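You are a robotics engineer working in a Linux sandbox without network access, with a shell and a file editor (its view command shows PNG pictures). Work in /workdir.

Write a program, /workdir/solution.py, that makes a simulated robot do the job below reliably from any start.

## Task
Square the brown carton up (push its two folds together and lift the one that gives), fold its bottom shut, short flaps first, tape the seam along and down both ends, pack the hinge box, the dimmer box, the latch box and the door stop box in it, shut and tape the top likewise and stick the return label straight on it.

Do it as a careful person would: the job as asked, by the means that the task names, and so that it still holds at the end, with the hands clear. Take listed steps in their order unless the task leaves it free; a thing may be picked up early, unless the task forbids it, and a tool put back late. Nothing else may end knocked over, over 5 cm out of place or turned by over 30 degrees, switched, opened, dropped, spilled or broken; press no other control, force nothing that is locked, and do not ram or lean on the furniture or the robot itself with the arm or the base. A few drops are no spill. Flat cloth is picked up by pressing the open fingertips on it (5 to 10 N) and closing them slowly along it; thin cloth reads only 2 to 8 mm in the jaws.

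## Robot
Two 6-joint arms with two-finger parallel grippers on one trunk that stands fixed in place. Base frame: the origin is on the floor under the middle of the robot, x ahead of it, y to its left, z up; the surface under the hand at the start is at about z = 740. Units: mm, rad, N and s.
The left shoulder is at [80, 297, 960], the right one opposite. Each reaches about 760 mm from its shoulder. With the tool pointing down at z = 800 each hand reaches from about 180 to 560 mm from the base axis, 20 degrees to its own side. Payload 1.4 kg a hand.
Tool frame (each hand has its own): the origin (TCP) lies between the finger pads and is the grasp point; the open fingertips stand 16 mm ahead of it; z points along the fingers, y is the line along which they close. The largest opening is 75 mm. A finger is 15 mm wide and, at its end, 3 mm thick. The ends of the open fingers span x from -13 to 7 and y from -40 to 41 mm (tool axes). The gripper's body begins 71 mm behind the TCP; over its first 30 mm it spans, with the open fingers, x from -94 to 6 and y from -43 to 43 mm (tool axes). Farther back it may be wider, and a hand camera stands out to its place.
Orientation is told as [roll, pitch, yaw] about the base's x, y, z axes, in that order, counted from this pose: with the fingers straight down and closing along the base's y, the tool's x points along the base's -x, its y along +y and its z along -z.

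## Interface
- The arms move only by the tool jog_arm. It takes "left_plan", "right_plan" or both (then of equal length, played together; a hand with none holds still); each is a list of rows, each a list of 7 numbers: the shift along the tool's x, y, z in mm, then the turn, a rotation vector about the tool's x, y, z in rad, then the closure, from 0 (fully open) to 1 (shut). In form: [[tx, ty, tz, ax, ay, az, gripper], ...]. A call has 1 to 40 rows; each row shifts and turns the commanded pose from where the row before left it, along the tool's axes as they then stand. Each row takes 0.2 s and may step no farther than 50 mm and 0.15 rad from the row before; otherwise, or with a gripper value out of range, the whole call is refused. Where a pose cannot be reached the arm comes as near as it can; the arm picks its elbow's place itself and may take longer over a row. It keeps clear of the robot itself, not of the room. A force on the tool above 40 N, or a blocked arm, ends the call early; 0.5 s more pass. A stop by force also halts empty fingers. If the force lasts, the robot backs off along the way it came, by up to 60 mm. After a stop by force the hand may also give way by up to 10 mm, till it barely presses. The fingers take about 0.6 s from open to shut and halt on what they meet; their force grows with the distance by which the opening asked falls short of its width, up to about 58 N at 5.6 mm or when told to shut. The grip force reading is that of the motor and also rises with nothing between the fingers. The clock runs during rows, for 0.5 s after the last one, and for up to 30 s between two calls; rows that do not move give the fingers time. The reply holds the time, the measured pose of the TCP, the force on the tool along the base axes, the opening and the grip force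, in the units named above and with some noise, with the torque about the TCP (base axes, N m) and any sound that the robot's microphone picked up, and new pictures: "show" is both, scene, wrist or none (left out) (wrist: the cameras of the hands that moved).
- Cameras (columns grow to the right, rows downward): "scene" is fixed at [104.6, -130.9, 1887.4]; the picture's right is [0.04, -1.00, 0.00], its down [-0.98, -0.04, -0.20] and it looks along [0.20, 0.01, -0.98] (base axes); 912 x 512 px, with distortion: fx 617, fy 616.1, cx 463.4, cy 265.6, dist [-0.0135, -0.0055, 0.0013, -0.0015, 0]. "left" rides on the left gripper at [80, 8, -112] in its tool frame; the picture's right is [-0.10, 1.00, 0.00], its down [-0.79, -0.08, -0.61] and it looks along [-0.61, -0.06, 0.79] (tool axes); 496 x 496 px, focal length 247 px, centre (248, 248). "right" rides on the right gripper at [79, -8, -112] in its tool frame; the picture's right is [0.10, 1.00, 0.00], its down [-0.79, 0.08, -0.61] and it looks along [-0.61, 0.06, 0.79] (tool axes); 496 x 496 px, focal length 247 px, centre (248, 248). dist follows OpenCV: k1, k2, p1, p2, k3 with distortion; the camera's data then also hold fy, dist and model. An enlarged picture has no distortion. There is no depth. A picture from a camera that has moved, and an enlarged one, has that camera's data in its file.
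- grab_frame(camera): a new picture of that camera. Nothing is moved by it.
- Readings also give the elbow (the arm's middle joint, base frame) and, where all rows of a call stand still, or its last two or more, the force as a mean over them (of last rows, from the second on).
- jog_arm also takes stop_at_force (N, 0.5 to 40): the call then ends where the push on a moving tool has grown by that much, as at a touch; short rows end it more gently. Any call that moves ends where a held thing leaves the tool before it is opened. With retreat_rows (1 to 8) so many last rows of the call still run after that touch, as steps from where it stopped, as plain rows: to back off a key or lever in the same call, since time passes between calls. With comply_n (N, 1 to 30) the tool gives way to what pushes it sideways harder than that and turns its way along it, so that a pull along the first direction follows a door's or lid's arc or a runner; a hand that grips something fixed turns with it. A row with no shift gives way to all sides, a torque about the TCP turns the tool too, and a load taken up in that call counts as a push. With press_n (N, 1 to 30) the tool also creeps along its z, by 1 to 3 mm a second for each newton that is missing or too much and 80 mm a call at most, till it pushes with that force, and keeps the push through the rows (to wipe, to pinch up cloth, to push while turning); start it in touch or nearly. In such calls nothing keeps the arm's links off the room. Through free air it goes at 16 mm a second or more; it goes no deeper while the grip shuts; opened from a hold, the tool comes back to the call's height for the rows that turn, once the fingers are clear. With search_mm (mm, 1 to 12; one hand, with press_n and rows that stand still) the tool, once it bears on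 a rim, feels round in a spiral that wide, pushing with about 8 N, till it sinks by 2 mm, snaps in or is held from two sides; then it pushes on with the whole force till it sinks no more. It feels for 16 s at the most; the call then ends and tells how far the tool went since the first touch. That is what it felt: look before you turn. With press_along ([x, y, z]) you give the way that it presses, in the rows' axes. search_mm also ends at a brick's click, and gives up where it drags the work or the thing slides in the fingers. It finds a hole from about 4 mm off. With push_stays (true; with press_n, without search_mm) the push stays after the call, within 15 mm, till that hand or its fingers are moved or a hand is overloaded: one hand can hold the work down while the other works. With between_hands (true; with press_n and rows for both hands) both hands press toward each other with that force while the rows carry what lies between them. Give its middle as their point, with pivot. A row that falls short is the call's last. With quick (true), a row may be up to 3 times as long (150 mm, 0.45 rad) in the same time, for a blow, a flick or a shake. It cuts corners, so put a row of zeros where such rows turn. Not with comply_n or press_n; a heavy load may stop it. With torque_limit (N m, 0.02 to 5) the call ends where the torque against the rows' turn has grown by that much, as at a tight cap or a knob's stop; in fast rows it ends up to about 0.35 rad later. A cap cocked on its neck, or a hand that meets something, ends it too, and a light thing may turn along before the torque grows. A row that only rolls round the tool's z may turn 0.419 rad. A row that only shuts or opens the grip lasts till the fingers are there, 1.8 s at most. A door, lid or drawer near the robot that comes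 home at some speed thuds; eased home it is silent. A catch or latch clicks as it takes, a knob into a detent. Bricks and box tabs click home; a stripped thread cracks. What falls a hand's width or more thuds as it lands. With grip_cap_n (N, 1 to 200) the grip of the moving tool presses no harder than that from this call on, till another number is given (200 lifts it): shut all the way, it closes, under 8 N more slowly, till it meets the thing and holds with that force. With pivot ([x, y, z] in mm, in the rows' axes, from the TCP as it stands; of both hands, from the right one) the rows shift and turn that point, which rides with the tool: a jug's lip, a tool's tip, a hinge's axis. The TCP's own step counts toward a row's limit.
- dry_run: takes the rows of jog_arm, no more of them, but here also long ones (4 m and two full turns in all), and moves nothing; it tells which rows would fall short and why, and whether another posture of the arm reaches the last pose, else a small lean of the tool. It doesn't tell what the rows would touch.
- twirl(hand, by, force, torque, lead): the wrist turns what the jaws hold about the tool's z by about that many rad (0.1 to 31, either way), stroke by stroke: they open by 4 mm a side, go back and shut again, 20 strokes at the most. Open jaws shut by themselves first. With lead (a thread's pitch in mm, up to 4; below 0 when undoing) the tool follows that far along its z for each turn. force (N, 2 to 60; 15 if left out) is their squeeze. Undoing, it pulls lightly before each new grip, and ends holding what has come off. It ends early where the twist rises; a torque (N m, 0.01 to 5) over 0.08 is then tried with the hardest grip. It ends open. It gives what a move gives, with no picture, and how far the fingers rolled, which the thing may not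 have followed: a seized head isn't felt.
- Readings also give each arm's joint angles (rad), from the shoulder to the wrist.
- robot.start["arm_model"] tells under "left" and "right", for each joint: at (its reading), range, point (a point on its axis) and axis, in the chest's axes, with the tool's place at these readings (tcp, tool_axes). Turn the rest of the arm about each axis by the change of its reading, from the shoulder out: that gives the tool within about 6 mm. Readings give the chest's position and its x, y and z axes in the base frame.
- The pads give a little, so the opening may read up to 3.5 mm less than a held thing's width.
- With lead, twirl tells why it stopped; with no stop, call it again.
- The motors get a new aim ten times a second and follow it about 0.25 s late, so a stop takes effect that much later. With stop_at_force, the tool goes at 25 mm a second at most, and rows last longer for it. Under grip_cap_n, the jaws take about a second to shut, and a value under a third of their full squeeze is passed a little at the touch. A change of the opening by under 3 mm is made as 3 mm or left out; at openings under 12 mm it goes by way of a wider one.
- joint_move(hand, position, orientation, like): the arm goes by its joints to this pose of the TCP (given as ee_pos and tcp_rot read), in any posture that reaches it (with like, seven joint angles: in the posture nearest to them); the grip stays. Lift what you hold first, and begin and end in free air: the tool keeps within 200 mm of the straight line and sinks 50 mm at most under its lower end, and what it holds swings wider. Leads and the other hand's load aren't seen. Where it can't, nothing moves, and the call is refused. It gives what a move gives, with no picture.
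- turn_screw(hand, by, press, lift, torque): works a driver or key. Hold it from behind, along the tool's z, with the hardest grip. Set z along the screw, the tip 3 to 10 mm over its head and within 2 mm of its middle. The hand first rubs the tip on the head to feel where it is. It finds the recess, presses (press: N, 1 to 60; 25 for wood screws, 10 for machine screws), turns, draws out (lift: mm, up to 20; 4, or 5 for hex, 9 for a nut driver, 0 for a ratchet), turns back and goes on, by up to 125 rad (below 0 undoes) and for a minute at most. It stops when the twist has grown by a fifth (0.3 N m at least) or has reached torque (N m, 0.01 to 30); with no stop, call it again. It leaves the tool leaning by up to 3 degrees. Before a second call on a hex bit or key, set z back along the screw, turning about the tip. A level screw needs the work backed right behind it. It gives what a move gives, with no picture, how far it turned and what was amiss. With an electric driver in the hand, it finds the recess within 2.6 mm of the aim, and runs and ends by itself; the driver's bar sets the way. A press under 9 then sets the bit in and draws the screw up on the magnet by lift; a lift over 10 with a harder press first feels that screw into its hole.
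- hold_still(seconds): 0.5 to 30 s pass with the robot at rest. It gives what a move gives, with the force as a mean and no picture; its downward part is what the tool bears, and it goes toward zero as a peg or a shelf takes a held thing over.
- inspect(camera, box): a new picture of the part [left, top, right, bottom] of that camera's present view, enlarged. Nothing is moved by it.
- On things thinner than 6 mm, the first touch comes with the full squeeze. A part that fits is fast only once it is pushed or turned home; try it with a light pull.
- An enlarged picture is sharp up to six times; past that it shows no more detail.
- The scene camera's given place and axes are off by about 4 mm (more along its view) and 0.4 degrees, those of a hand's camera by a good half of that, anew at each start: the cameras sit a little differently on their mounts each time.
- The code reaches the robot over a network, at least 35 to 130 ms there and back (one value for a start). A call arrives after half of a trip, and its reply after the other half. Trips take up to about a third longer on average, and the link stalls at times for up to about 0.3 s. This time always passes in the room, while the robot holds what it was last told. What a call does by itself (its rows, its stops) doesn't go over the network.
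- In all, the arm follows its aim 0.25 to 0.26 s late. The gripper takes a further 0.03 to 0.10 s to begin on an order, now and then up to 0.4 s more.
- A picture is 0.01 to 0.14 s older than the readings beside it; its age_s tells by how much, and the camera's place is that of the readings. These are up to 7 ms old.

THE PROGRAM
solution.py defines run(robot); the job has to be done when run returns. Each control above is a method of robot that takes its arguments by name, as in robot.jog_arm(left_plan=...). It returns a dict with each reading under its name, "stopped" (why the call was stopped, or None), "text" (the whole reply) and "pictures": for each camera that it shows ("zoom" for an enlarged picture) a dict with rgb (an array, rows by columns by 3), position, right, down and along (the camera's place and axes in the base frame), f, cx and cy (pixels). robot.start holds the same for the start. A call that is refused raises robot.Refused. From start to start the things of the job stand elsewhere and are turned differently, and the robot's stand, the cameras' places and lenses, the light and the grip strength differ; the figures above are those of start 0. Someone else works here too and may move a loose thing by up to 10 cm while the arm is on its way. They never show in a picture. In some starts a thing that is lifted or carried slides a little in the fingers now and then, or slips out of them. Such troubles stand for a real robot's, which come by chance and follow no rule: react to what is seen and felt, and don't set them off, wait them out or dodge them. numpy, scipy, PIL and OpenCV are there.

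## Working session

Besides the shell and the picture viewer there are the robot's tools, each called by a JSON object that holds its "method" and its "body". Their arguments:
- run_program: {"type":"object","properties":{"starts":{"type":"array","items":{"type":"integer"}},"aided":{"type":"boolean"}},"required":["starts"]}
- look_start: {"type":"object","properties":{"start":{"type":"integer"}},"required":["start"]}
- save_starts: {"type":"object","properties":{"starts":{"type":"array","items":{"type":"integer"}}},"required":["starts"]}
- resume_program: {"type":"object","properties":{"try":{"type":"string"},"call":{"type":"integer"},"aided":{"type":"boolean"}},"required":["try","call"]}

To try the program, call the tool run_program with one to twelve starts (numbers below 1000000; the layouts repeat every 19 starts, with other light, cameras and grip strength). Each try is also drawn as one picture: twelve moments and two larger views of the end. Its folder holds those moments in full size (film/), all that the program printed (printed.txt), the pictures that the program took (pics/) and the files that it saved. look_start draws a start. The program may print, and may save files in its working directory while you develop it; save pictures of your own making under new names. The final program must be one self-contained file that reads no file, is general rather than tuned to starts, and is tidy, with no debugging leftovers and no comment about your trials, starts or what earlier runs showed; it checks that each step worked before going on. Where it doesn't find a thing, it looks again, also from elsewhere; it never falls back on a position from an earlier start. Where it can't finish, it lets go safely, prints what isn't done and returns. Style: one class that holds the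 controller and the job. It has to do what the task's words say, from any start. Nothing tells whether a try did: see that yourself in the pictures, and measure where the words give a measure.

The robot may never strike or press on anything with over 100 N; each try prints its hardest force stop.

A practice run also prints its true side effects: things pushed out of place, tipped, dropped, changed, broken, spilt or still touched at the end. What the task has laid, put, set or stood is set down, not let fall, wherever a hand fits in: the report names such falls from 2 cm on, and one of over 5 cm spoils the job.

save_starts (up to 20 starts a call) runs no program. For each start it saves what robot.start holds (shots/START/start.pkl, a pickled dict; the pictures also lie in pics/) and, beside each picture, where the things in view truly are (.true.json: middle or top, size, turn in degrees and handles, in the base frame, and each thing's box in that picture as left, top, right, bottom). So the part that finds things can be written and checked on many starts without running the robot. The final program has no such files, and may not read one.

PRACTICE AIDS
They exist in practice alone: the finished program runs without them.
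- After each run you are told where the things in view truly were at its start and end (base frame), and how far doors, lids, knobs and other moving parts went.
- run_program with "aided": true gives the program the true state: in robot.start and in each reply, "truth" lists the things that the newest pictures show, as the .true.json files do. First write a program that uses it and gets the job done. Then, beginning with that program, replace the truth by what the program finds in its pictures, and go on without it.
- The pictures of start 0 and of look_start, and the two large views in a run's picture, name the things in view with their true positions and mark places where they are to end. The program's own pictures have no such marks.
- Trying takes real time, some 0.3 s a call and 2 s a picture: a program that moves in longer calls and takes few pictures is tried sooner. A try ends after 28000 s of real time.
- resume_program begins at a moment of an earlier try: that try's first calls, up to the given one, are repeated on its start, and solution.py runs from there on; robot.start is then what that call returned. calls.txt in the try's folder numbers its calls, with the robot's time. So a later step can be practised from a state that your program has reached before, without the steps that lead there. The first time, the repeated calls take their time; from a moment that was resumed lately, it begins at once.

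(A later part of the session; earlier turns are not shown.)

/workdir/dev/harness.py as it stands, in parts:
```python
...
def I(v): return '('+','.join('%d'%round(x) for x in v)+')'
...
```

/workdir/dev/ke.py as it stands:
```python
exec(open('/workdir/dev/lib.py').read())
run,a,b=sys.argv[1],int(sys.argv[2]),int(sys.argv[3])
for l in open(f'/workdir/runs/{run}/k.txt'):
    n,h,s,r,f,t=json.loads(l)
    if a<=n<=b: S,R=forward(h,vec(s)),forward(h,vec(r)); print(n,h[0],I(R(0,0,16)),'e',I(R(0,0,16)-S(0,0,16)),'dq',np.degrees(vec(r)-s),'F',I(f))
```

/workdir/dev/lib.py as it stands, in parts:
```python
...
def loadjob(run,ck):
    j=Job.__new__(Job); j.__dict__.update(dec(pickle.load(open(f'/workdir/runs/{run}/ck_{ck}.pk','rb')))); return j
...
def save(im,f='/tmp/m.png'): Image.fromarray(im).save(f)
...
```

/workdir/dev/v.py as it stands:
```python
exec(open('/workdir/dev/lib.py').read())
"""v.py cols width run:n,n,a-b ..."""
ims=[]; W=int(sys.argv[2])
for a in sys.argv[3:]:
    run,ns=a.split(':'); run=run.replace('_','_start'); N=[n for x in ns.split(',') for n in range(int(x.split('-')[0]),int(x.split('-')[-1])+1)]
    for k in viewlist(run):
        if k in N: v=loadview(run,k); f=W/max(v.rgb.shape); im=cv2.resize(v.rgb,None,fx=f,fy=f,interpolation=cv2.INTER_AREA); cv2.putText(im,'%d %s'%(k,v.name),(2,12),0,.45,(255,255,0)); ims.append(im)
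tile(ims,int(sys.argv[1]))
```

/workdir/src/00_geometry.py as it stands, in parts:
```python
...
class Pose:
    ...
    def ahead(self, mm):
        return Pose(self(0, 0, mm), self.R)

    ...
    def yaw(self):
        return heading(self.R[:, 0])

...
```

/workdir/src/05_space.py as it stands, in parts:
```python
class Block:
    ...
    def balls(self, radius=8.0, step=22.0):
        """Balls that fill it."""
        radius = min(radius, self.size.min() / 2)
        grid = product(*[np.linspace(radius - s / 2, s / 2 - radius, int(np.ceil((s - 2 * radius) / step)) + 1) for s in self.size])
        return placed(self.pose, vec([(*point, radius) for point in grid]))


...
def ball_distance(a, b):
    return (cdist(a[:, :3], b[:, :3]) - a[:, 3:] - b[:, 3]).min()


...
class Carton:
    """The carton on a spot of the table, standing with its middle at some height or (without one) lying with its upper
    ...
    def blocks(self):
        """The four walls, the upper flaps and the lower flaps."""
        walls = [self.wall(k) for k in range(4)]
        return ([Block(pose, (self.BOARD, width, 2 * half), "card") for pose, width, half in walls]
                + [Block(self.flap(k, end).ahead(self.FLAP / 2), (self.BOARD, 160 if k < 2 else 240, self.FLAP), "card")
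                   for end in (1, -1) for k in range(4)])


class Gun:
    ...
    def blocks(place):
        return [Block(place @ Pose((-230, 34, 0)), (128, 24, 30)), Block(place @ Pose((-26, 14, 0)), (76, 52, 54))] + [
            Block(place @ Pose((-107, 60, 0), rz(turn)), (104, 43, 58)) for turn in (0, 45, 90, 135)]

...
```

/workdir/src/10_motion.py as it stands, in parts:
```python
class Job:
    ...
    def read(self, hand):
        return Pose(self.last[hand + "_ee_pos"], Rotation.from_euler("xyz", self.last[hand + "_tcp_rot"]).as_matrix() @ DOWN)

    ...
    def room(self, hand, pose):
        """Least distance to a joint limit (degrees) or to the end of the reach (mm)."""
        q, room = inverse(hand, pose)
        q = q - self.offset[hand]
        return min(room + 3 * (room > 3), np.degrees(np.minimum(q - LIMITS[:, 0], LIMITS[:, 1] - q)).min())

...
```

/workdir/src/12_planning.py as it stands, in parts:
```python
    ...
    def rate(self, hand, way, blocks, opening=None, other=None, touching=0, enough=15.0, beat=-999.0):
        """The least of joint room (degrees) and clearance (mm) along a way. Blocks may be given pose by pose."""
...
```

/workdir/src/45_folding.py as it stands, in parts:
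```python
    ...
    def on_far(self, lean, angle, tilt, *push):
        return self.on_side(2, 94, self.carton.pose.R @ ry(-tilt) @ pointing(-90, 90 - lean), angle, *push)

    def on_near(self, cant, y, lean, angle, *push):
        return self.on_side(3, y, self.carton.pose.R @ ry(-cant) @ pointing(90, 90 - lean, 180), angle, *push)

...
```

```bash
cd /workdir && cat src/12_planning.py src/25_handling.py; sed -n '/^class Carton/,/^class Gun/p' src/05_space.py
```

```text
    # ---- keeping clear of things

    def blocks(self, *without):
        found = {"table": [Block(Pose((0, 0, TABLE - 50)), (4000, 4000, 100))],
                 "trunk": [Block(Pose((-20, 0, 885)), (360, 820, 30)), Block(Pose((-50, 0, 1400)), (70, 70, 1000))],
                 "carton": self.carton.blocks() if self.carton else [], **self.things}
        return [block for name, blocks in found.items() if name not in without for block in blocks]

    def balls(self, hand, pose=None, opening=None):
        q = pose if isinstance(pose, np.ndarray) else inverse(hand, pose or self.aim(hand))[0]
        if opening is None:
            opening = max(self.width(hand), 75 * (1 - self.grip[hand]))
        return arm_balls(hand, q, opening, self.held[hand])

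    def rate(self, hand, way, blocks, opening=None, other=None, touching=0, enough=15.0, beat=-999.0):
        """The least of joint room (degrees) and clearance (mm) along a way. Blocks may be given pose by pose."""
        worst = enough
        for pose in way:
            worst = min(worst, self.room(hand, pose))
            if worst <= beat:
                return worst
        for i, pose in enumerate(way):
            balls = self.balls(hand, pose, opening)
            if touching:
                balls = balls[norm(balls[:, :3] - pose(0, 0, 16)) > touching]
            worst = min(worst, distance(balls, blocks[i] if isinstance(blocks[0], list) else blocks),
                        999 if other is None else ball_distance(balls, other) - 18)
            if worst <= beat:
                break
        return worst

    def choose(self, hand, make, options, blocks, opening=None, other=None, touching=0, enough=15.0, least=0.0, what="the work"):
        """The first of the options whose way is rated high enough, or else the best."""
        option, rating = self.best(options, lambda o, beat: self.rate(hand, make(*o), blocks, opening, other, touching, enough, beat), enough)
        self.need(rating >= least, "the %s hand has no room for %s" % (hand, what))
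        return option

    def raised(self, hand, up):
        """The hand's pose with the fingertips higher up, pitched outward as far as the reach asks."""
        pose = self.aim(hand)
        across = unit(np.cross(pose.p - (60, 300 * SIDE[hand], 0), UP))
        poses = (tip_at(pose(0, 0, 16) + up * UP, rot(across * np.radians(pitch)) @ pose.R) for pitch in range(0, 46, 3))
        return self.best(poses, lambda p, _: self.room(hand, p), 5)[0]

    def route(self, hand, goal, blocks, opening=None):
        """Joint angles to pass through on a free way to the goal (two random trees, then short cuts)."""
        other = self.balls(OTHER[hand])
        ends = [inverse(hand, pose)[0] for pose in (self.aim(hand), goal)]
        low, high = LIMITS[:, 0] + self.offset[hand] + 0.04, LIMITS[:, 1] + self.offset[hand] - 0.04

        def gap(balls):
            return min(distance(balls, blocks), ball_distance(balls, other) - 18)

        end_balls = [self.balls(hand, q, opening) for q in ends]
        end_gaps = [gap(balls) - 2 for balls in end_balls]

        def free(a, b):
            t = 0.0
            while t < 1:
                balls = self.balls(hand, a + t * (b - a), opening)
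                needed = min([20.0] + [g + 0.1 * norm(balls - e).max() for g, e in zip(end_gaps, end_balls)])
                spare = gap(balls) - needed
                if spare < 0:
                    return False
                t += (0.8 * spare + 6) / (100 * norm(self.balls(hand, a + (t + 0.01) * (b - a), opening) - balls).max() + 1e-6)
            return True

        if free(*ends):
            return ends[1:]
        random = np.random.default_rng(0)
        trees = [[[q]] for q in ends]
        for attempt in range(1500):
            own, far = trees[attempt % 2], trees[1 - attempt % 2]
            wish = ends[0] + random.uniform(0, 1, 6) * (ends[1] - ends[0]) + random.normal(0, 0.3 + attempt / 2000, 6)
            branch = min(own, key=lambda b: norm(b[-1] - wish))
            step = np.clip(wish, low, high) - branch[-1]
            q = branch[-1] + step * min(1.0, random.uniform(0.1, 0.9) / norm(step))
            if not free(q, branch[-1]):
                continue
            own.append(branch + [q])
            meeting = min(far, key=lambda b: norm(b[-1] - q))
            if free(q, meeting[-1]):
                path = (own[-1] + meeting[::-1])[::1 - 2 * (attempt % 2)]
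                for _ in range(40):
                    i, j = sorted(random.choice(len(path) - 1, 2, replace=False))
                    a, b = [path[k] + random.uniform() * (path[k + 1] - path[k]) for k in (i, j)]
                    if free(a, b):
                        path = path[:i + 1] + [a, b] + path[j + 1:]
                corners = [0]
                while corners[-1] < len(path) - 1:
                    i = corners[-1]
                    corners.append(next(j for j in range(len(path) - 1, i, -1) if j == i + 1 or free(path[i], path[j])))
                return [path[i] for i in corners[1:]]
        raise Failed("no free way for the %s arm" % hand)

    def travel(self, hand, goal, opening=None, blocks=None, speed=220.0):
        """Bring a hand to a pose through free air, around what stands in the way."""
        if goal.off(self.aim(hand), 100) < 0.5 and (opening is None or abs(1 - opening / 75 - self.grip[hand]) < 0.01):
            return
        widest = None if opening is None else max(opening, self.width(hand))
        way = [forward(hand, q) for q in self.route(hand, goal, self.blocks() if blocks is None else blocks, widest)]
        if not self.go(hand, [pose for pose in way for _ in range(2)], joints=True, speed=speed, spin=40,
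                       grip=None if opening is None else 1 - opening / 75):
            raise Failed("the %s arm was stopped on its way" % hand)

    def travel_both(self, **goals):
        """Bring hands to their (pose, opening), in an order in which neither is in the other's way."""
        gaps = {h: ball_distance(self.balls(h, *goals[h]), self.balls(OTHER[h])) for h in goals}
        first = max(goals, key=gaps.get)
        if gaps[first] < 35:
            self.watch(OTHER[first], self.carton.pose.p)
        for hand in sorted(goals, key=gaps.get, reverse=True):
            self.travel(hand, *goals[hand])

    def approach_carton(self, **goals):
        """Bring hands to their (pose, opening) at the carton, and see that it is still where it was. Gives it as seen from there."""
        self.travel_both(**goals)
        was = self.carton
        self.need(self.find_carton() < 14, "the carton was moved")
        seen = self.carton
        self.put_carton(was)
        self.travel_both(**goals)
        return seen

    def watch(self, hand, point, turn=0, facing=None):
        """Take a hand out of the way, with its camera turned to a point: from the side that a wall is facing, or else so
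        that the scene camera sees the point too."""
        side, eye = SIDE[hand], self.scene.pose.p
        sight = [Block(Pose(point + t * (eye - point), axes(eye - point, x=(1, 0, 0))), (330 * (1 - t), 330 * (1 - t), 150)) for t in (0.1, 0.25, 0.4, 0.55)]
        blocks, other = self.blocks(), self.balls(OTHER[hand])

        def pose(height, azimuth, radius, roll):
            wrist = vec(60, 300 * side, height) + rz(side * (azimuth + turn)) @ vec(radius, 0, 0)
            aim = unit(point - wrist)
            return Pose(wrist, pointing(heading(aim), -np.degrees(np.arcsin(aim[2])), side * roll)) @ Pose((44, 0, 166))

        def rating(goal, beat):
            if self.rate(hand, [goal], blocks, 75, other, enough=40, beat=5) <= 5 or distance(self.balls(hand, goal, 75), blocks) < 30:
                return -900.0
            return distance(self.balls(hand, goal, 75), sight) if facing is None else unit((goal @ self.mount[hand]).p - point) @ facing - 0.45

        places = ((1170, 1110), (5, 25, -15, 50), (250, 320, 200)) if facing is None else ((1100, 1030), (0, 12), (300, 450, 520, 550))
        goal, _ = self.best((pose(*o) for o in product(*places, (0, 45, -45))), rating, 0)
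        if norm(goal.p - self.aim(hand).p) > 25:
            self.travel(hand, goal, 75)


    # ---- taking things and setting them down

    def carry(self, hand, name, hold):
        """Note what the hand holds, and its pose from the thing's spot."""
        shape = self.shape[name]
        self.hold[hand], self.carried[hand], self.things[name] = hold, name, []
        self.load[hand], self.held[hand] = (shape.weight, hold.inv()(shape.middle)), placed(hold.inv(), shape.balls)

    def unload(self, hand, spot=None):
        name = self.carried[hand]
        self.put(name, spot or self.spots[name])
        self.carried[hand] = self.load[hand] = self.held[hand] = None

    def still_holds(self, hand):
        return self.carried[hand] and abs(self.width(hand) + 1.5 - self.shape[self.carried[hand]].width) < 5 and self.last[hand + "_grasp_force"] > 4

    def take(self, hand, name, grasp):
        """Grip a thing and lift it. Returns False if it no longer lies where it was seen."""
        shape = self.shape[name]
        above = self.spots[name] @ grasp + 65 * UP, max(55, shape.width + 16)
        self.travel(hand, *above)
        if self.find(name) > 12:
            return False
        self.travel(hand, *above)
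        goal = self.spots[name] @ grasp
        goal += self.settle(within=1.5, **{hand: goal + 36 * UP})[hand]
        self.go(hand, goal, speed=50, rest=1)
        self.jaws(hand, 0, rest=6, grip_cap_n=shape.squeeze)
        hold = self.spots[name].inv() @ self.at(hand)
        self.carry(hand, name, hold + (0, grasp.p[1] - hold.p[1], 0))
        self.need(self.still_holds(hand), "the %s was missed" % name)
        self.need(self.go(hand, goal + 60 * UP, speed=60, rest=2) and self.still_holds(hand), "the %s slipped out" % name)
        return True

    def set_down(self, hand, spot=None):
        """Set the held thing down on a spot or else in the carton, and go back up."""
        def plan():
            places = [spot + up * UP for up in (70, 12, 0)] if spot else self.way_in()
            return places[-1], [place @ self.hold[hand] for place in places]

        name = self.carried[hand]
        self.travel(hand, plan()[1][0], speed=170)
        self.find_held(hand)
        place, poses = plan()
        trim = self.settle(within=2, **{hand: poses[0]})[hand]
        for pose in poses[1:-1]:
            self.need(self.go(hand, pose + trim, speed=80, rest=1), "the %s slipped out" % name)
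            self.note("down", self.at(hand).p - pose.p)
            self.on_track(hand, within=16)
            trim += np.clip(0.7 * (pose.p - self.at(hand).p), -4, 4)
        self.go(hand, poses[-1] + trim, speed=40)
        self.load[hand] = None
        self.go(hand, poses[-1] + trim * (1, 1, 0) - 3 * UP, rest=2)
        self.note("put", self.at(hand).p - poses[-1].p)
        self.need(spot or self.at(hand).p[2] < poses[-1].p[2] + 10, "the %s landed on something" % name)
        self.unload(hand, place)
        self.jaws(hand, max(45, self.shape[name].width + 7), grip_cap_n=200)
        self.go(hand, poses[-2::-1], speed=90)

    def back_off(self, *hands):
        """Stop pushing and draw the hands up. What they still carry is put back, and what they have lost is looked for."""
        lost = [h for h in hands if self.carried[h] and not self.still_holds(h)]
        names = [self.carried[h] for h in lost]
        for hand in lost:
            self.unload(hand)
        self.ease(*hands)
        self.point.update({h: vec(0, 0, 16) for h in hands})
        self.move(**{h: self.at(h) for h in hands}, rest=3,
                  grip={h: min(self.grip[h], 0.6) for h in hands if not self.carried[h] and self.width(h) > 1})
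        for hand in hands:
            tip = self.aim(hand)(0, 0, 16)
            rise = max(60, TABLE + 225 - tip[2]) if self.in_carton(tip) else 60
            self.go(hand, [self.raised(hand, rise * t) for t in (1 / 3, 2 / 3, 1)], speed=80)
        for hand in hands:
            if self.carried[hand]:
                self.set_down(hand, self.spots[self.carried[hand]])
        for name in names:
            self.find(name)

    def repeat(self, step, done, what, hands=HANDS, tries=5):
        """Take a step till its result is there. After a mishap the hands back off first."""
        mishap = False
        for attempt in range(tries + 1):
            try:
                if mishap:
                    self.back_off(*hands)
                mishap = False
                if done():
                    return
                if attempt < tries:
                    step()
            except Failed as trouble:
                print("While %s, %s." % (what, trouble))
                mishap = True
        raise Failed("%s did not succeed" % what)
class Carton:
    """The carton on a spot of the table, standing with its middle at some height or (without one) lying with its upper
    end toward the robot. It is square at 90 degrees. Its own axes: x across, y along the seam, z toward the upper end.
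    Walls and flaps are counted +y, -y (short), +x, -x (long); a flap's angle tells how far it is folded in."""

    WIDTH, LENGTH, BOARD, FLAP, SHORT, LONG = 170.0, 240.0, 3.5, 85.0, 47.0, 50.5
    HALF = vec(WIDTH / 2 + BOARD, LENGTH / 2 + BOARD, LONG + BOARD / 2)
    ON_FLAPS, ON_BOTTOM = LONG + FLAP, HALF[2]

    def __init__(self, spot, height=None, square=90.0, upper=(0, 0, 0, 0), lower=(0, 0, 0, 0)):
        self.spot, self.height, self.square, self.upper, self.lower = spot, height, square, vec(upper), vec(lower)
        if height is None:
            self.pose = spot @ Pose(vec(0, -self.WIDTH * cos(square), 2 * self.BOARD + self.WIDTH * sin(square)) / 2, ry(-90))
        else:
            self.pose = spot + height * UP

    def moved(self, spot, square=None):
        return Carton(spot, self.height, square or self.square, self.upper, self.lower)

    def sprung(self):
        """The carton when its upper flaps are let go without tape."""
        return Carton(self.spot, self.height, self.square, np.clip(self.upper - (0, 0, 40, 40), 0, 80), self.lower)

    def wall(self, k):
        """The pose of a wall's middle (x outward), its width and half its height."""
        side, board = 1 - 2 * (k % 2), Pose((self.BOARD / 2, 0, 0))
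        if k < 2:
            return self.pose @ Pose((0, side * self.LENGTH / 2, 0), rz(self.square - 90 + side * 90)) @ board, self.WIDTH, self.SHORT
        middle = side * self.WIDTH / 2 * vec(sin(self.square), -cos(self.square), 0)
        return self.pose @ Pose(middle, rz(90 - side * 90)) @ board, self.LENGTH, self.LONG

    def flap(self, k, end=1, angle=None):
        """The pose of a flap's hinge: x out of its outer face, z from the hinge to its edge."""
        wall, _, half = self.wall(k)
        angle = (self.upper if end > 0 else self.lower)[k] if angle is None else angle
        return wall @ Pose((0, 0, end * half), rx(90 - 90 * end) @ ry(-angle))

    def blocks(self):
        """The four walls, the upper flaps and the lower flaps."""
        walls = [self.wall(k) for k in range(4)]
        return ([Block(pose, (self.BOARD, width, 2 * half), "card") for pose, width, half in walls]
                + [Block(self.flap(k, end).ahead(self.FLAP / 2), (self.BOARD, 160 if k < 2 else 240, self.FLAP), "card")
                   for end in (1, -1) for k in range(4)])


class Gun:
```

```bash
cd /workdir && cat src/28_layout.py; cat dev/lib.py | head -60; ls runs/078_start9/*.pk | grep ck_ | tr '\n' ' '
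```

```text
    # ---- where the work is done

    def on_table(self, point):
        return cv2.pointPolygonTest(self.table, (float(point[0]), float(point[1])), True)

    @staticmethod
    def best(options, rating, enough):
        """The first option that is rated high enough, or else the best, with its rating."""
        found, top = None, -999.0
        for option in options:
            this = rating(option, top)
            if this > top:
                found, top = option, this
            if top >= enough:
                break
        return found, top

    @staticmethod
    def spots_round(x, y, yaw, xs, ys, yaws=(0,)):
        return [spot_at(x + dx, y + dy, yaw + turn) for dx, dy, turn in sorted(product(xs, ys, yaws), key=lambda d: norm(vec(d) * (1, 1, 3)))]

    def standing_room(self, spot, blocks):
        """How well the standing carton keeps clear of blocks, and stays on the table."""
        foot = Block(spot + 20 * UP, np.r_[2 * Carton.HALF[:2], 16])
        return min(distance(foot.balls(), blocks), 45 + min(self.on_table(corner) for corner in foot.corners()))

    def plan_spots(self):
        """Spots for folding the flaps, for taping and for packing, as the arms need them and the room allows, and the zone
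        that the carton passes through."""
        fixed = self.blocks("table", "trunk", "carton", "gun", *BOXES)

        def standing(spot, _=None):
            return self.standing_room(spot, fixed)

        def taping(spot, beat):
            rating = self.standing_room(spot, fixed + self.things["gun"])
            for height in (Carton.ON_FLAPS, Carton.ON_BOTTOM):
                if rating > beat:
                    rating = min(rating, self.plan_stroke(spot + height * UP, Gun.BACKHAND, self.blocks("table", "carton", "gun", *BOXES))[-1])
            return rating

        def lying(spot):
            return Block(spot @ Pose((77, 0, 20)), (188, 247, 40))

        def packing(spot, _):
            return min(standing(spot), distance(vec([(*spot(0, 0, 20), 150)]), fixed), distance(lying(spot).balls(), fixed) + 15)

        self.tape_spot = self.best(self.spots_round(455, -20, 57, range(-45, 61, 15), range(-40, 121, 20), (-6, 0, 6, 12)), taping, 14)[0]
        self.fold_spot = self.best(self.spots_round(425, 5, 22, range(-40, 81, 10), (0, 15)), standing, 22)[0]
        pack = self.best(self.spots_round(405, 85, 18, range(-40, 81, 10), (0, 15)), packing, 22)[0]
        self.pack_spots = pack, pack @ Pose(R=rz(-98))
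        begin, end = self.opening_spots()
        self.zone = [lying(pack), Block(begin @ Pose((0, -85, 20)), (250, 400, 40)), Block(end + 20 * UP, (250, 230, 40))] + [
            Block(spot + 95 * UP, np.r_[2 * Carton.HALF[:2], 190]) for t in np.linspace(0, 1, 5)
            for spot in (self.tape_spot.toward(self.fold_spot, t), pack.toward(self.pack_spots[1], t))]
import glob,sys,json
exec(''.join(open(f).read() for f in sorted(glob.glob('/workdir/src/[0-8]*.py')))+open('/workdir/dev/harness.py').read())
def loadview(run,n):
    v=View.__new__(View); v.__dict__.update(dec(pickle.load(open(f'/workdir/runs/{run}/v{n:03d}.pk','rb')))); v.rgb=cv2.imread(f'/workdir/runs/{run}/v{n:03d}.png')[...,::-1].copy(); return v
def loadtruth(run,n): return {t['name'].replace('brown carton ',''):t for t in pickle.load(open(f'/workdir/runs/{run}/t{n:03d}.pk','rb')) or []}
def viewlist(run): return sorted(int(f.split('/v')[-1][:-3]) for f in glob.glob(f'/workdir/runs/{run}/v[0-9]*.pk'))
def loadjob(run,ck):
    j=Job.__new__(Job); j.__dict__.update(dec(pickle.load(open(f'/workdir/runs/{run}/ck_{ck}.pk','rb')))); return j
def alltruth(s):
    T={}
    for c in ('scene','left','right'):
        for t in json.load(open(f'/workdir/shots/{s%19}/pics/000_{c}.true.json'))['things']: T[t['name'].replace('brown carton ','')]=t
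    return T
def poly(im,v,Pts,col=(0,255,255),closed=True,k=1):
    Pts=vec(Pts)
    if closed: Pts=np.vstack([Pts,Pts[:1]])
    for a,b in zip(Pts[:-1],Pts[1:]):
        Q=a+(b-a)*np.linspace(0,1,12)[:,None]; Q=Q[(Q-v.pose.p)@v.pose.R[:,2]>10]
        if len(Q)>1: cv2.polylines(im,[np.round((v.project(Q)*k-.5)*16).astype(np.int32)],False,col,1,cv2.LINE_AA,4)
def rect(v,o,ex,ey,xr,yr,sc,grid=None):
    X,Y=np.meshgrid(np.arange(xr[0],xr[1],1/sc),np.arange(yr[1],yr[0],-1/sc))
    im=v.sample(v.project(vec(o)+X[...,None]*vec(ex)+Y[...,None]*vec(ey)),v.rgb)
    if grid:
        g=im.copy()
        for x in range(int(np.ceil(xr[0]/grid)*grid),int(xr[1]),grid):
            u=int((x-xr[0])*sc); cv2.line(g,(u,0),(u,g.shape[0]),(0,255,255),1); cv2.putText(im,str(x),(u+2,12),0,.35,(255,255,0),1)
        for y in range(int(np.ceil(yr[0]/grid)*grid),int(yr[1]),grid):
            w=int((yr[1]-y)*sc); cv2.line(g,(0,w),(g.shape[1],w),(0,255,255),1); cv2.putText(im,str(y),(2,w-2),0,.35,(255,255,0),1)
        im=cv2.addWeighted(im,.75,g,.25,0)
    return im
def save(im,f='/tmp/m.png'): Image.fromarray(im).save(f)
def tile(ims,cols,w=None):
    if w: ims=[cv2.resize(i,(w,int(i.shape[0]*w/i.shape[1])),interpolation=cv2.INTER_AREA) for i in ims]
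    h=max(i.shape[0] for i in ims);w=max(i.shape[1] for i in ims)
    ims=[np.pad(i,((0,h-i.shape[0]),(0,w-i.shape[1]),(0,0))) for i in ims]; ims+=[ims[0]*0]*(-len(ims)%cols)
    save(np.vstack([np.hstack(ims[i:i+cols]) for i in range(0,len(ims),cols)]))
exec(open('/workdir/dev/x_common.py').read())
def draw(im,v,parts,col=(0,255,255),k=1):
    e=edge_points(parts); P_=np.einsum("nij,nj->ni", vec([b.pose.R for b in parts])[e[0]], e[1]) + vec([b.pose.p for b in parts])[e[0]]
    for u in v.project(P_[v.outline(parts,e,3)[0]]): cv2.circle(im,tuple(np.int32((u*k-.5)*16).tolist()),24,col,-1,cv2.LINE_AA,4)
def fixview(j,v):
    for k in 'balls grey grid arm_depth depth'.split(): setattr(v,k,None)
    v.maps={}
    if not hasattr(v,'strain'): v.strain=.5+(norm(j.goal[v.name].push[:3])/5 if v.name!='scene' else 0)
    if getattr(v,'hands',None) is None: v.hands={h:(forward(h,inverse(h,p)[0]-j.offset[h]*(v.call>24)),w) for h,(p,w) in v.arms.items()}
    return j.place_view(v)
def surveyed(run):
    j=loadjob(run,'cal'); j.things={}; j.carton=None; j.grey={}; j.held={h:None for h in HANDS}
    V=[loadview(run,n) for n in viewlist(run) if n<=j.ncall]
    for v in V:
        if not hasattr(v,'arms'):
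            L=[l for l in open(f'/workdir/runs/{run}/log.txt') if 'left_ee_pos' in l and int(l.split()[0][1:])<=v.call]
            if L:
                g=lambda k:json.loads(re.search(k+r': (\[[^]]*\])',L[-1])[1]); v.arms={h:(Pose(g(h+'_ee_pos'),Rotation.from_euler('xyz',g(h+'_tcp_rot')).as_matrix()@DOWN),0) for h in HANDS}
    V=[fixview(j,v) for v in V if hasattr(v,'arms')]; j.learn_grey(V); return j,V
def show(v,parts,reach=3,H=496):
    k=H/v.rgb.shape[0]; im=cv2.resize(v.rgb,None,fx=k,fy=k)
    e=edge_points(parts); P_=np.einsum("nij,nj->ni", vec([b.pose.R for b in parts])[e[0]], e[1]) + vec([b.pose.p for b in parts])[e[0]]
    i,out,end,clear,filled=v.outline(parts,e,reach)
    for u,c,f in zip(v.project(P_[i]),clear,filled): cv2.circle(im,tuple(np.int32((u*k-.5)*16).tolist()),32,(0,255,0) if c>.5 else (0,120,255) if f>.5 else (255,0,0),-1,cv2.LINE_AA,4)
runs/078_start9/ck_c026.pk runs/078_start9/ck_c031.pk runs/078_start9/ck_c058.pk runs/078_start9/ck_c063.pk runs/078_start9/ck_c092.pk runs/078_start9/ck_c120.pk runs/078_start9/ck_c124.pk runs/078_start9/ck_c135.pk runs/078_start9/ck_c141.pk runs/078_start9/ck_c232.pk runs/078_start9/ck_c280.pk runs/078_start9/ck_c316.pk runs/078_start9/ck_c339.pk runs/078_start9/ck_c357.pk runs/078_start9/ck_c365.pk runs/078_start9/ck_cal.pk runs/078_start9/ck_found.pk runs/078_start9/ck_g106.pk runs/078_start9/ck_g229.pk runs/078_start9/ck_g268.pk runs/078_start9/ck_g313.pk runs/078_start9/ck_g326.pk runs/078_start9/ck_sq.pk runs/078_start9/ck_stand.pk 
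```

```bash
cd /workdir && cat > /tmp/t.py <<'E'
exec(open('/workdir/dev/lib.py').read())
for run in ('078_start9','078_start11','078_start10'):
  j=loadjob(run,'stand'); print(run,I(j.tape_spot.p),j.tape_spot.yaw(),I(j.fold_spot.p),np.degrees(j.offset['right']).round(1))
  for H in (Carton.ON_FLAPS,Carton.ON_BOTTOM):
    for ll in (42,30):
      out=[]
      for y in (40,25,10,-5,-20,-35,-55):
        best=(-99,)
        for cant,lean in product((12,18,25,32),(0,10,-10,20,30,38,46)):
            r=99;g=99
            for spot in (j.fold_spot,j.tape_spot):
                j.carton=Carton(spot,H)
                other=np.vstack([j.balls('left',j.on_far(ll,42,42),20)]+([j.balls('left',j.on_far(ll,90,-10,36),36),j.balls('left',j.on_far(ll,90,0,44),44)] if spot is j.tape_spot else []))
                way=[j.on_near(cant,y,lean,0),j.on_near(25,y,lean,0).ahead(-40)] if spot is j.fold_spot else [j.on_near(cant,y,lean,a,36) for a in (0,35,60,90)]
                r=min(r,j.rate('right',way,j.blocks('carton'),40)); g=min(g,min(ball_distance(j.balls('right',p,40),other) for p in way))
            s=min(r,g-8)
            if s>best[0]+.5: best=(s,cant,lean,round(r),round(g))
        out.append((y,)+best[1:])
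      print(' ',H,ll,out)
E
python3 /tmp/t.py
```

```text
078_start9 (455,0,740) 57.00000000000001 (425,5,740) [-0.2  0.4  0.2  4.3 -0.5 -7. ]
  135.5 42 [(40, 32, 30, 11, 23), (25, 32, 30, 13, 35), (10, 32, 20, 12, 22), (-5, 32, 20, 14, 34), (-20, 32, 20, 15, 47), (-35, 25, 10, 15, 29), (-55, 32, 10, 15, 50)]
  135.5 30 [(40, 32, 38, 7, 13), (25, 32, 30, 13, 9), (10, 32, 30, 11, 24), (-5, 32, 30, 7, 38), (-20, 32, 20, 15, 26), (-35, 32, 20, 15, 39), (-55, 32, 10, 15, 29)]
  52.25 42 [(40, 25, 38, 13, 32), (25, 32, 38, 15, 43), (10, 25, 30, 15, 45), (-5, 25, 30, 15, 57), (-20, 18, 20, 15, 41), (-35, 18, 10, 15, 27), (-55, 18, 10, 15, 44)]
  52.25 30 [(40, 25, 38, 13, 15), (25, 32, 38, 15, 25), (10, 32, 30, 15, 24), (-5, 25, 30, 15, 37), (-20, 25, 20, 15, 23), (-35, 25, 20, 15, 37), (-55, 18, 10, 15, 23)]
078_start11 (455,-20,740) 57.00000000000001 (425,5,740) [ 1.6 -0.3  0.1 -1.4  0.6 -1.9]
  135.5 42 [(40, 32, 30, 11, 23), (25, 32, 30, 8, 35), (10, 32, 20, 15, 22), (-5, 32, 20, 15, 34), (-20, 32, 20, 12, 47), (-35, 32, 10, 15, 33), (-55, 32, 0, 15, 23)]
  135.5 30 [(40, 32, 38, 0, 13), (25, 32, 30, 8, 9), (10, 32, 30, 4, 23), (-5, 32, 20, 15, 11), (-20, 32, 20, 12, 25), (-35, 32, 20, 9, 39), (-55, 32, 10, 15, 29)]
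  52.25 42 [(40, 32, 30, 15, 23), (25, 25, 30, 15, 32), (10, 32, 30, 15, 48), (-5, 18, 20, 15, 27), (-20, 25, 20, 15, 44), (-35, 18, 10, 15, 27), (-55, 18, 10, 15, 44)]
  52.25 30 [(40, 25, 38, 10, 15), (25, 32, 38, 14, 25), (10, 32, 30, 15, 23), (-5, 32, 30, 15, 38), (-20, 25, 20, 15, 23), (-35, 25, 20, 15, 37), (-55, 18, 10, 15, 23)]
078_start10 (455,-20,740) 51.0 (425,5,740) [ 1.2  0.   0.2 -1.7  1.7  3.3]
  135.5 42 [(40, 32, 30, 15, 23), (25, 32, 30, 15, 35), (10, 32, 20, 15, 22), (-5, 32, 20, 15, 34), (-20, 32, 20, 15, 47), (-35, 25, 10, 15, 29), (-55, 25, 10, 15, 45)]
  135.5 30 [(40, 32, 38, 11, 13), (25, 32, 38, 7, 25), (10, 32, 30, 14, 26), (-5, 32, 30, 11, 40), (-20, 32, 20, 15, 27), (-35, 32, 20, 15, 39), (-55, 25, 10, 15, 27)]
  52.25 42 [(40, 25, 38, 15, 32), (25, 18, 30, 15, 27), (10, 25, 30, 15, 45), (-5, 18, 20, 15, 27), (-20, 18, 20, 15, 41), (-35, 18, 10, 15, 27), (-55, 18, 10, 15, 44)]
  52.25 30 [(40, 25, 38, 15, 16), (25, 25, 38, 15, 25), (10, 25, 30, 15, 23), (-5, 25, 30, 15, 37), (-20, 25, 20, 15, 24), (-35, 18, 20, 15, 32), (-55, 18, 10, 15, 23)]
```

```bash
cd /workdir && cat > /tmp/t.py <<'E'
exec(open('/workdir/dev/lib.py').read())
for run in ('078_start9','078_start11'):
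  j=loadjob(run,'stand'); print(run,I(j.tape_spot.p),j.tape_spot.yaw(),I(j.fold_spot.p),np.degrees(j.offset['right']).round(1))
  for H in (Carton.ON_FLAPS,Carton.ON_BOTTOM):
    ll=42
    for y,lean in ((-35,0),(-35,10),(-20,20),(-5,20),(10,25),(20,30),(10,30)):
        out=[]
        for cant in (12,18,25,32):
            r=[];g=99
            for spot in (j.fold_spot,j.tape_spot):
                j.carton=Carton(spot,H)
                other=np.vstack([j.balls('left',j.on_far(ll,42,42),20)]+([j.balls('left',j.on_far(ll,90,-10,36),36),j.balls('left',j.on_far(ll,90,0,44),44)] if spot is j.tape_spot else []))
                way=[j.on_near(cant,y,lean,0),j.on_near(25,y,lean,0).ahead(-40)] if spot is j.fold_spot else [j.on_near(cant,y,lean,a,36) for a in (0,35,60,90)]
                r+=[round(j.room('right',p)) for p in way]; g=min(g,min(ball_distance(j.balls('right',p,40),other) for p in way))
            out.append((cant,r,round(g)))
        print(' ',H,y,lean,str(out).replace(' ',''))
E
python3 /tmp/t.py; sed -n '/^def arm_balls/,/^def [a-z]/p' src/05_space.py
```

```text
078_start9 (455,0,740) 57.00000000000001 (425,5,740) [-0.2  0.4  0.2  4.3 -0.5 -7. ]
  135.5 -35 0 [(12,[10,8,7,-5,-7,8],-4),(18,[9,8,17,14,16,23],0),(25,[9,8,28,27,30,37],2),(32,[9,8,38,39,42,49],5)]
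  135.5 -35 10 [(12,[15,16,-10,-16,-20,-13],19),(18,[15,16,6,-3,-6,10],27),(25,[15,16,17,16,19,26],29),(32,[15,16,28,29,32,38],33)]
  135.5 -20 20 [(12,[17,19,-22,-25,-30,-24],28),(18,[17,19,-7,-15,-12,-8],39),(25,[17,19,8,3,7,15],44),(32,[17,19,18,19,22,28],47)]
  135.5 -5 20 [(12,[14,17,-16,-18,-22,-16],18),(18,[14,17,-3,-11,-11,-1],27),(25,[14,17,11,10,12,19],32),(32,[14,17,21,22,25,32],34)]
  135.5 10 25 [(12,[14,17,-17,-21,-22,-17],18),(18,[14,17,-5,-16,-13,-5],27),(25,[14,17,8,7,9,16],32),(32,[14,17,18,19,22,28],35)]
  135.5 20 30 [(12,[14,18,-21,-23,-25,-20],21),(18,[14,18,-9,-19,-16,-12],30),(25,[14,18,1,-1,1,11],37),(32,[14,18,13,14,17,23],39)]
  135.5 10 30 [(12,[16,20,-27,-25,-30,-26],28),(18,[16,20,-12,-20,-16,-12],37),(25,[16,20,-1,-4,-4,7],45),(32,[16,20,11,11,14,21],48)]
  52.25 -35 0 [(12,[10,8,28,25,26,31],-4),(18,[9,8,36,35,37,42],0),(25,[9,8,46,46,48,51],2),(32,[9,8,56,53,52,51],5)]
  52.25 -35 10 [(12,[15,16,18,14,13,18],20),(18,[15,16,27,25,26,31],27),(25,[15,16,37,36,38,43],29),(32,[15,16,46,47,50,55],33)]
  52.25 -20 20 [(12,[17,19,10,0,-7,-1],34),(18,[17,19,18,15,16,20],41),(25,[17,19,28,27,29,33],44),(32,[17,19,37,37,40,45],47)]
  52.25 -5 20 [(12,[14,17,13,8,7,11],21),(18,[14,17,21,19,20,24],27),(25,[14,17,30,30,32,37],32),(32,[14,17,39,40,43,48],34)]
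  52.25 10 25 [(12,[14,17,10,2,1,8],21),(18,[14,17,18,16,17,21],27),(25,[14,17,27,27,28,33],32),(32,[14,17,36,37,39,44],35)]
  52.25 20 30 [(12,[14,18,7,-2,-6,-2],26),(18,[14,18,15,12,12,16],32),(25,[14,18,23,22,24,28],37),(32,[14,18,31,32,34,39],39)]
  52.25 10 30 [(12,[16,20,2,-6,-11,-7],33),(18,[16,20,12,9,9,13],41),(25,[16,20,21,20,21,26],45),(32,[16,20,29,30,32,37],48)]
078_start11 (455,-20,740) 57.00000000000001 (425,5,740) [ 1.6 -0.3  0.1 -1.4  0.6 -1.9]
  135.5 -35 0 [(12,[15,14,3,-2,-1,8],-4),(18,[14,14,13,11,13,20],0),(25,[14,14,23,23,26,33],2),(32,[14,14,33,34,38,44],5)]
  135.5 -35 10 [(12,[20,21,-10,-17,-14,-10],19),(18,[20,21,2,-2,-1,8],27),(25,[20,21,12,12,15,22],29),(32,[20,21,22,23,27,34],33)]
  135.5 -20 20 [(12,[22,24,-25,-21,-25,-18],30),(18,[22,24,-8,-18,-14,-10],41),(25,[22,24,3,1,4,11],44),(32,[22,24,12,13,17,23],47)]
  135.5 -5 20 [(12,[20,22,-15,-21,-18,-14],19),(18,[19,22,-4,-9,-9,1],27),(25,[19,22,6,5,8,15],32),(32,[19,22,15,16,20,26],34)]
  135.5 10 25 [(12,[19,22,-17,-23,-20,-16],20),(18,[19,22,-7,-12,-13,-3],27),(25,[19,22,3,2,5,11],32),(32,[19,22,11,13,16,23],35)]
  135.5 20 30 [(12,[19,23,-20,-26,-22,-18],23),(18,[19,23,-10,-18,-19,-9],32),(25,[19,23,-1,-3,0,7],37),(32,[19,23,7,8,11,18],39)]
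  135.5 10 30 [(12,[21,25,-27,-26,-25,-20],29),(18,[21,25,-13,-23,-19,-15],39),(25,[21,25,-4,-6,-4,3],45),(32,[21,25,4,5,9,15],48)]
  52.25 -35 0 [(12,[15,14,24,22,23,28],-4),(18,[14,14,32,31,33,38],0),(25,[14,14,42,42,44,50],2),(32,[14,14,51,52,55,58],5)]
  52.25 -35 10 [(12,[20,21,14,11,11,16],20),(18,[20,21,22,21,22,27],27),(25,[20,21,31,31,34,39],29),(32,[20,21,40,42,45,50],33)]
  52.25 -20 20 [(12,[22,24,6,1,-1,4],34),(18,[22,24,13,11,12,17],41),(25,[22,24,22,22,24,29],44),(32,[22,24,30,32,34,40],47)]
  52.25 -5 20 [(12,[20,22,9,5,5,9],21),(18,[19,22,16,15,16,21],27),(25,[19,22,25,25,27,32],32),(32,[19,22,33,34,37,43],34)]
  52.25 10 25 [(12,[19,22,6,2,2,6],21),(18,[19,22,13,12,13,17],27),(25,[19,22,21,21,24,28],32),(32,[19,22,29,31,34,39],35)]
  52.25 20 30 [(12,[19,23,2,-2,-3,1],26),(18,[19,23,9,7,8,13],32),(25,[19,23,17,17,19,24],37),(32,[19,23,24,26,29,34],39)]
  52.25 10 30 [(12,[21,25,0,-5,-9,-6],34),(18,[21,25,7,5,5,9],41),(25,[21,25,15,14,16,21],45),(32,[21,25,22,23,26,31],48)]
def arm_balls(hand, q, opening, held=None):
    """Balls that cover the fingers, the hand, the arm and what it holds."""
    tool = forward(hand, q)
    finger = FINGER + (0, opening / 2, 0, 0)
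    out, up = vec(np.cos(q[0]), -SIDE[hand] * np.sin(q[0]), 0), vec(0, 0, 1)
    fore = q[1] + q[2] - np.pi / 2
    along, over = [(out * np.cos(a) - up * np.sin(a)) for a in (fore + q[3], fore + q[3] - np.pi / 2)]
    shoulder = vec(60, 300 * SIDE[hand], 960) + 20 * out
    elbow = shoulder + 264 * (out * np.sin(q[1]) + up * np.cos(q[1]))
    wrist = tool(-44, 0, -166.25)
    joint = wrist - 74 * along
    return np.vstack([placed(tool, np.vstack([finger, finger * (1, -1, 1, 1), PALM] + ([] if held is None else [held]))),
                      [np.r_[wrist + 50 * over, 42], np.r_[wrist - 40 * along + 35 * over, 32]],
                      chain(np.r_[joint, 42], np.r_[joint - 245 * (out * np.cos(fore) - up * np.sin(fore)), 44], 6),
                      chain(np.r_[elbow, 52], np.r_[0.5 * (elbow + shoulder), 46], 3)])


def distance(balls, blocks):
```

```bash
cd /workdir && python3 dev/ke.py 078_start10 169 174 | grep " r "; ls runs/078_start10 | grep -i "png" | tr '\n' ' '; sed -n '/def note/,/^    def [a-mo-z]/p' dev/harness.py | head -50; python3 dev/v.py 3 480 078_10:173-177,197-201
```

```text
169 r (427,-91,977) e (11,-23,12) dq [-1.4 -1.8 -0.   0.6  4.4 -1.5] F (-7,-9,-1)
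170 r (421,-75,969) e (11,-18,15) dq [-0.8 -2.1 -0.3  0.5  4.6 -0.9] F (3,-1,7)
171 r (420,-69,964) e (12,-18,24) dq [-1.1 -2.5 -1.4  1.2  3.8 -1.4] F (5,-1,11)
172 r (422,-70,953) e (18,-21,32) dq [-1.3 -3.4 -1.9  1.4  5.3 -1.8] F (3,-2,11)
173 r (421,-63,944) e (22,-17,45) dq [-0.8 -4.5 -2.8  1.7  6.  -1.8] F (0,-3,15)
film.png n023.png n094.png n137.png n173.png n197.png n212.png n227.png v003.png v004.png v006.png v007.png v009.png v010.png v012.png v013.png v015.png v016.png v018.png v019.png v021.png v022.png v023.png v024.png v027.png v028.png v029.png v032.png v033.png v034.png v058.png v059.png v060.png v063.png v064.png v065.png v092.png v093.png v094.png v095.png v097.png v098.png v099.png v106.png v107.png v108.png v116.png v117.png v118.png v120.png v121.png v122.png v124.png v125.png v126.png v135.png v136.png v137.png v138.png v141.png v142.png v143.png v174.png v180.png v181.png v182.png v184.png v185.png v186.png v198.png v204.png v205.png v206.png v208.png v209.png v210.png v213.png v219.png v220.png v221.png v223.png v224.png v225.png v228.png v234.png v235.png v236.png     def note(s,*a):
        s.noted=a
        with open('notes.txt','a') as f, contextlib.redirect_stdout(f):
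            s.rep('#%d '%s.robot.n+' '.join(str(np.round(v,1) if not isinstance(v,str) else v) for v in a),end='')
            if (getattr(s,'verbose',0) or a[0].startswith(('TROUBLE','STAGE','pin','turned','away'))) and a[0] not in('search','carton','held','tint') and s.carton: s.snap('n%03d'%s.robot.n,at=s.carton.pose.p); s.ang()
            else: print()
    def choose(s,hand,make,options,blocks,*a,**k):
```

```bash
cd /workdir && python3 - <<'E'
from PIL import Image
a=[Image.open('runs/078_start10/n%d.png'%n) for n in (173,197)]
print(a[0].size)
w,h=a[0].size
m=Image.new('RGB',(w,2*h))
for i,x in enumerate(a): m.paste(x,(0,i*h))
m.save('/tmp/m.png')
E
grep -n "short flap" runs/078_start10/*.txt | cut -c1-200 | head; sed -n '/def choose/,/^    def [a-bd-z]/p' dev/harness.py
```

```text
(912, 514)
    def choose(s,hand,make,options,blocks,*a,**k):
        t=time.time(); options=list(options); least=k.pop('least',0); o=Job.choose(s,hand,make,options,blocks,*a,least=-999,**k); kk={x:y for x,y in k.items() if x!='what'}; r=s.rate(hand,make(*o),blocks,*a,**kk)
        if r<k.get('enough',15)-3 or MOCK: print('#' if r>=least else '!!',hand,k.get('what'),[round(float(v)) if np.isscalar(v) and not isinstance(v,str) else '.' for v in o],'%.0f (%.1fs)'%(r,time.time()-t))
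        if r<least and not MOCK: raise Failed('no room for %s'%k.get('what'))
        return o
    def need(s,*a):
```

View /tmp/m.png

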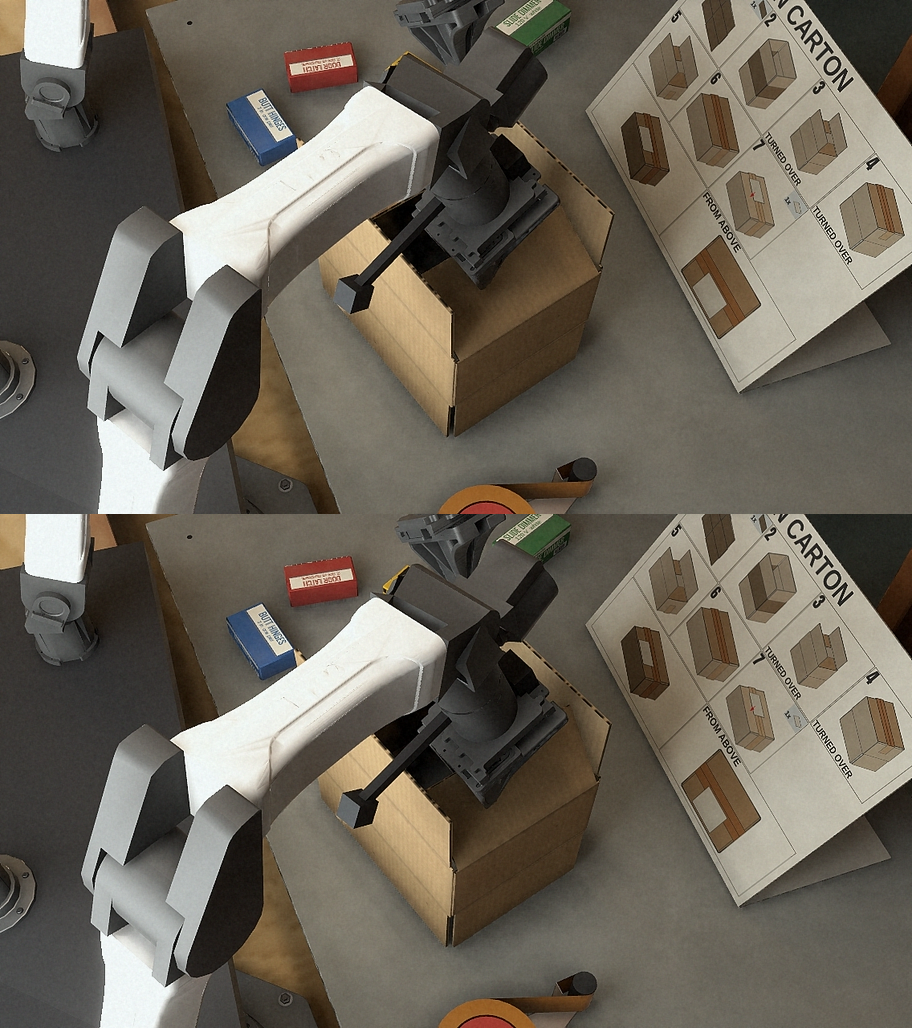

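```bash
cd /workdir && python3 - <<'E'
import glob,re
for f in sorted(glob.glob('runs/07[2-8]*/notes.txt')):
    cur=[]
    for l in open(f):
        m=re.match(r'#(\d+) push (\d+).*\|r e\(([^)]*)\)\s*P\(([^)]*)\)\s*w(\d+)',l)
        if m and int(m[5])>6:
            if int(m[2]) in (42,55,70,85,100,122): cur.append('%s:%s/%s'%(m[2],m[3].split(',')[2],m[4].split(',')[2]))
            n=m[1]
        elif cur and 'push' not in l: print(f[5:17],n,' '.join(cur)); cur=[]
E
grep -h "STAGE sq\|STAGE stand" runs/07[2-8]*/notes.txt | sed -E 's/\|l.*w[0-9]+ //' | cut -c1-70
```

```text
072_start2/n 247 42:4/-5 55:-1/-6 70:1/-6 85:-3/-7 100:-2/-6 122:-5/-5
072_start4/n 224 42:2/-4 55:6/-5 70:15/-7 85:-9/-9 100:-9/-8 122:-9/-5
072_start7/n 151 42:3/-4 55:-1/-5 70:0/-5 85:-1/-6 100:-1/-5 122:-6/-5
072_start7/n 551 42:1/-5 55:-2/-6 70:-1/-6 85:-1/-6 100:0/-5 122:-6/-5
074_start0/n 230 42:5/-4 55:3/-5 70:0/-6 85:-3/-6 100:-4/-6 122:-5/-4
074_start0/n 634 42:3/-3 55:1/-5 70:-1/-5 85:-1/-6 100:-1/-5 122:-6/-4
074_start14/ 205 42:2/-5 55:-1/-6 70:6/-6 85:3/-7 100:-7/-8 122:-7/-6
074_start14/ 597 42:3/-5 55:0/-6 70:-2/-7 85:-3/-7 100:-2/-6 122:-6/-5
074_start5/n 184 42:3/-4 55:0/-5 70:2/-6 85:3/-6 100:3/-7 122:-9/-6
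074_start6/n 216 42:2/-5 55:1/-6 70:10/-7 85:-4/-9 100:-9/-8 122:-7/-5
074_start6/n 600 42:3/-4 55:0/-5 70:-3/-6 85:-3/-6 100:-3/-5 122:-5/-4
078_start10/ 173 42:3/-5 55:8/-6 70:11/-8 85:17/-10
078_start10/ 197 42:1/-2 55:5/-3 70:11/-4
078_start11/ 200 42:1/-5 55:-1/-6 70:5/-6 85:-2/-7 100:-6/-7 122:-6/-5
078_start11/ 586 42:4/-5 55:1/-6 70:-4/-7 85:-3/-6 100:-1/-6 122:-4/-5
078_start12/ 203 42:1/-4 55:1/-5 70:6/-6 85:-4/-7 100:-9/-6 122:-7/-4
078_start12/ 638 42:3/-5 55:0/-6 70:-1/-6 85:-3/-6 100:-3/-6 122:-5/-5
078_start9/n 179 42:6/-4 55:-1/-6 70:8/-6 85:-7/-8 100:-8/-6 122:-5/-4
#99 STAGE sq    lw=80 (518,111,742) -96.0
#206 STAGE stand    lw=65 (384,74,876) -99.0
#141 STAGE sq    lw=83 (459,40,742) -89.0
#183 STAGE stand    ftf=2 lw=74 (374,51,876) -90.0
#128 STAGE sq    lw=73 (464,139,742) -98.0
#174 STAGE stand    lw=59 (371,84,876) -99.0
#68 STAGE sq    lw=82 (440,51,742) -95.0
#110 STAGE stand    lw=70 (363,49,876) -95.0
#144 STAGE sq    lw=82 () None
#189 STAGE stand    Bbf=-3 lw=79 (372,19,876) -84.0
#120 STAGE sq    lw=83 (451,133,742) -80.0
#164 STAGE stand    lw=68 (343,64,876) -80.0
#99 STAGE sq    lw=83 (439,47,742) -100.0
#143 STAGE stand    lw=72 (360,55,876) -100.0
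#121 STAGE sq    lw=82 () None
#165 STAGE stand    lw=73 (339,50,876) -92.0
#159 STAGE sq    lw=72 (451,-134,742) -73.0
#182 STAGE sq    lw=74 (433,10,742) -98.0
#256 STAGE sq    lw=83 () None
#94 STAGE sq    lw=83 (517,103,742) -91.0
#160 STAGE sq    lw=81 (449,50,742) -74.0
#94 STAGE sq    lw=83 (388,20,742) -96.0
#137 STAGE stand    lw=75 (341,39,876) -96.0
#116 STAGE sq    lw=82 (394,39,742) -82.0
#159 STAGE stand    lw=70 (340,29,876) -82.0
#118 STAGE sq    lw=77 (398,53,742) -96.0
#162 STAGE stand    lw=71 (340,58,876) -96.0
#95 STAGE sq    lw=82 (444,47,742) -72.0
#138 STAGE stand    lw=74 (374,20,876) -73.0
```

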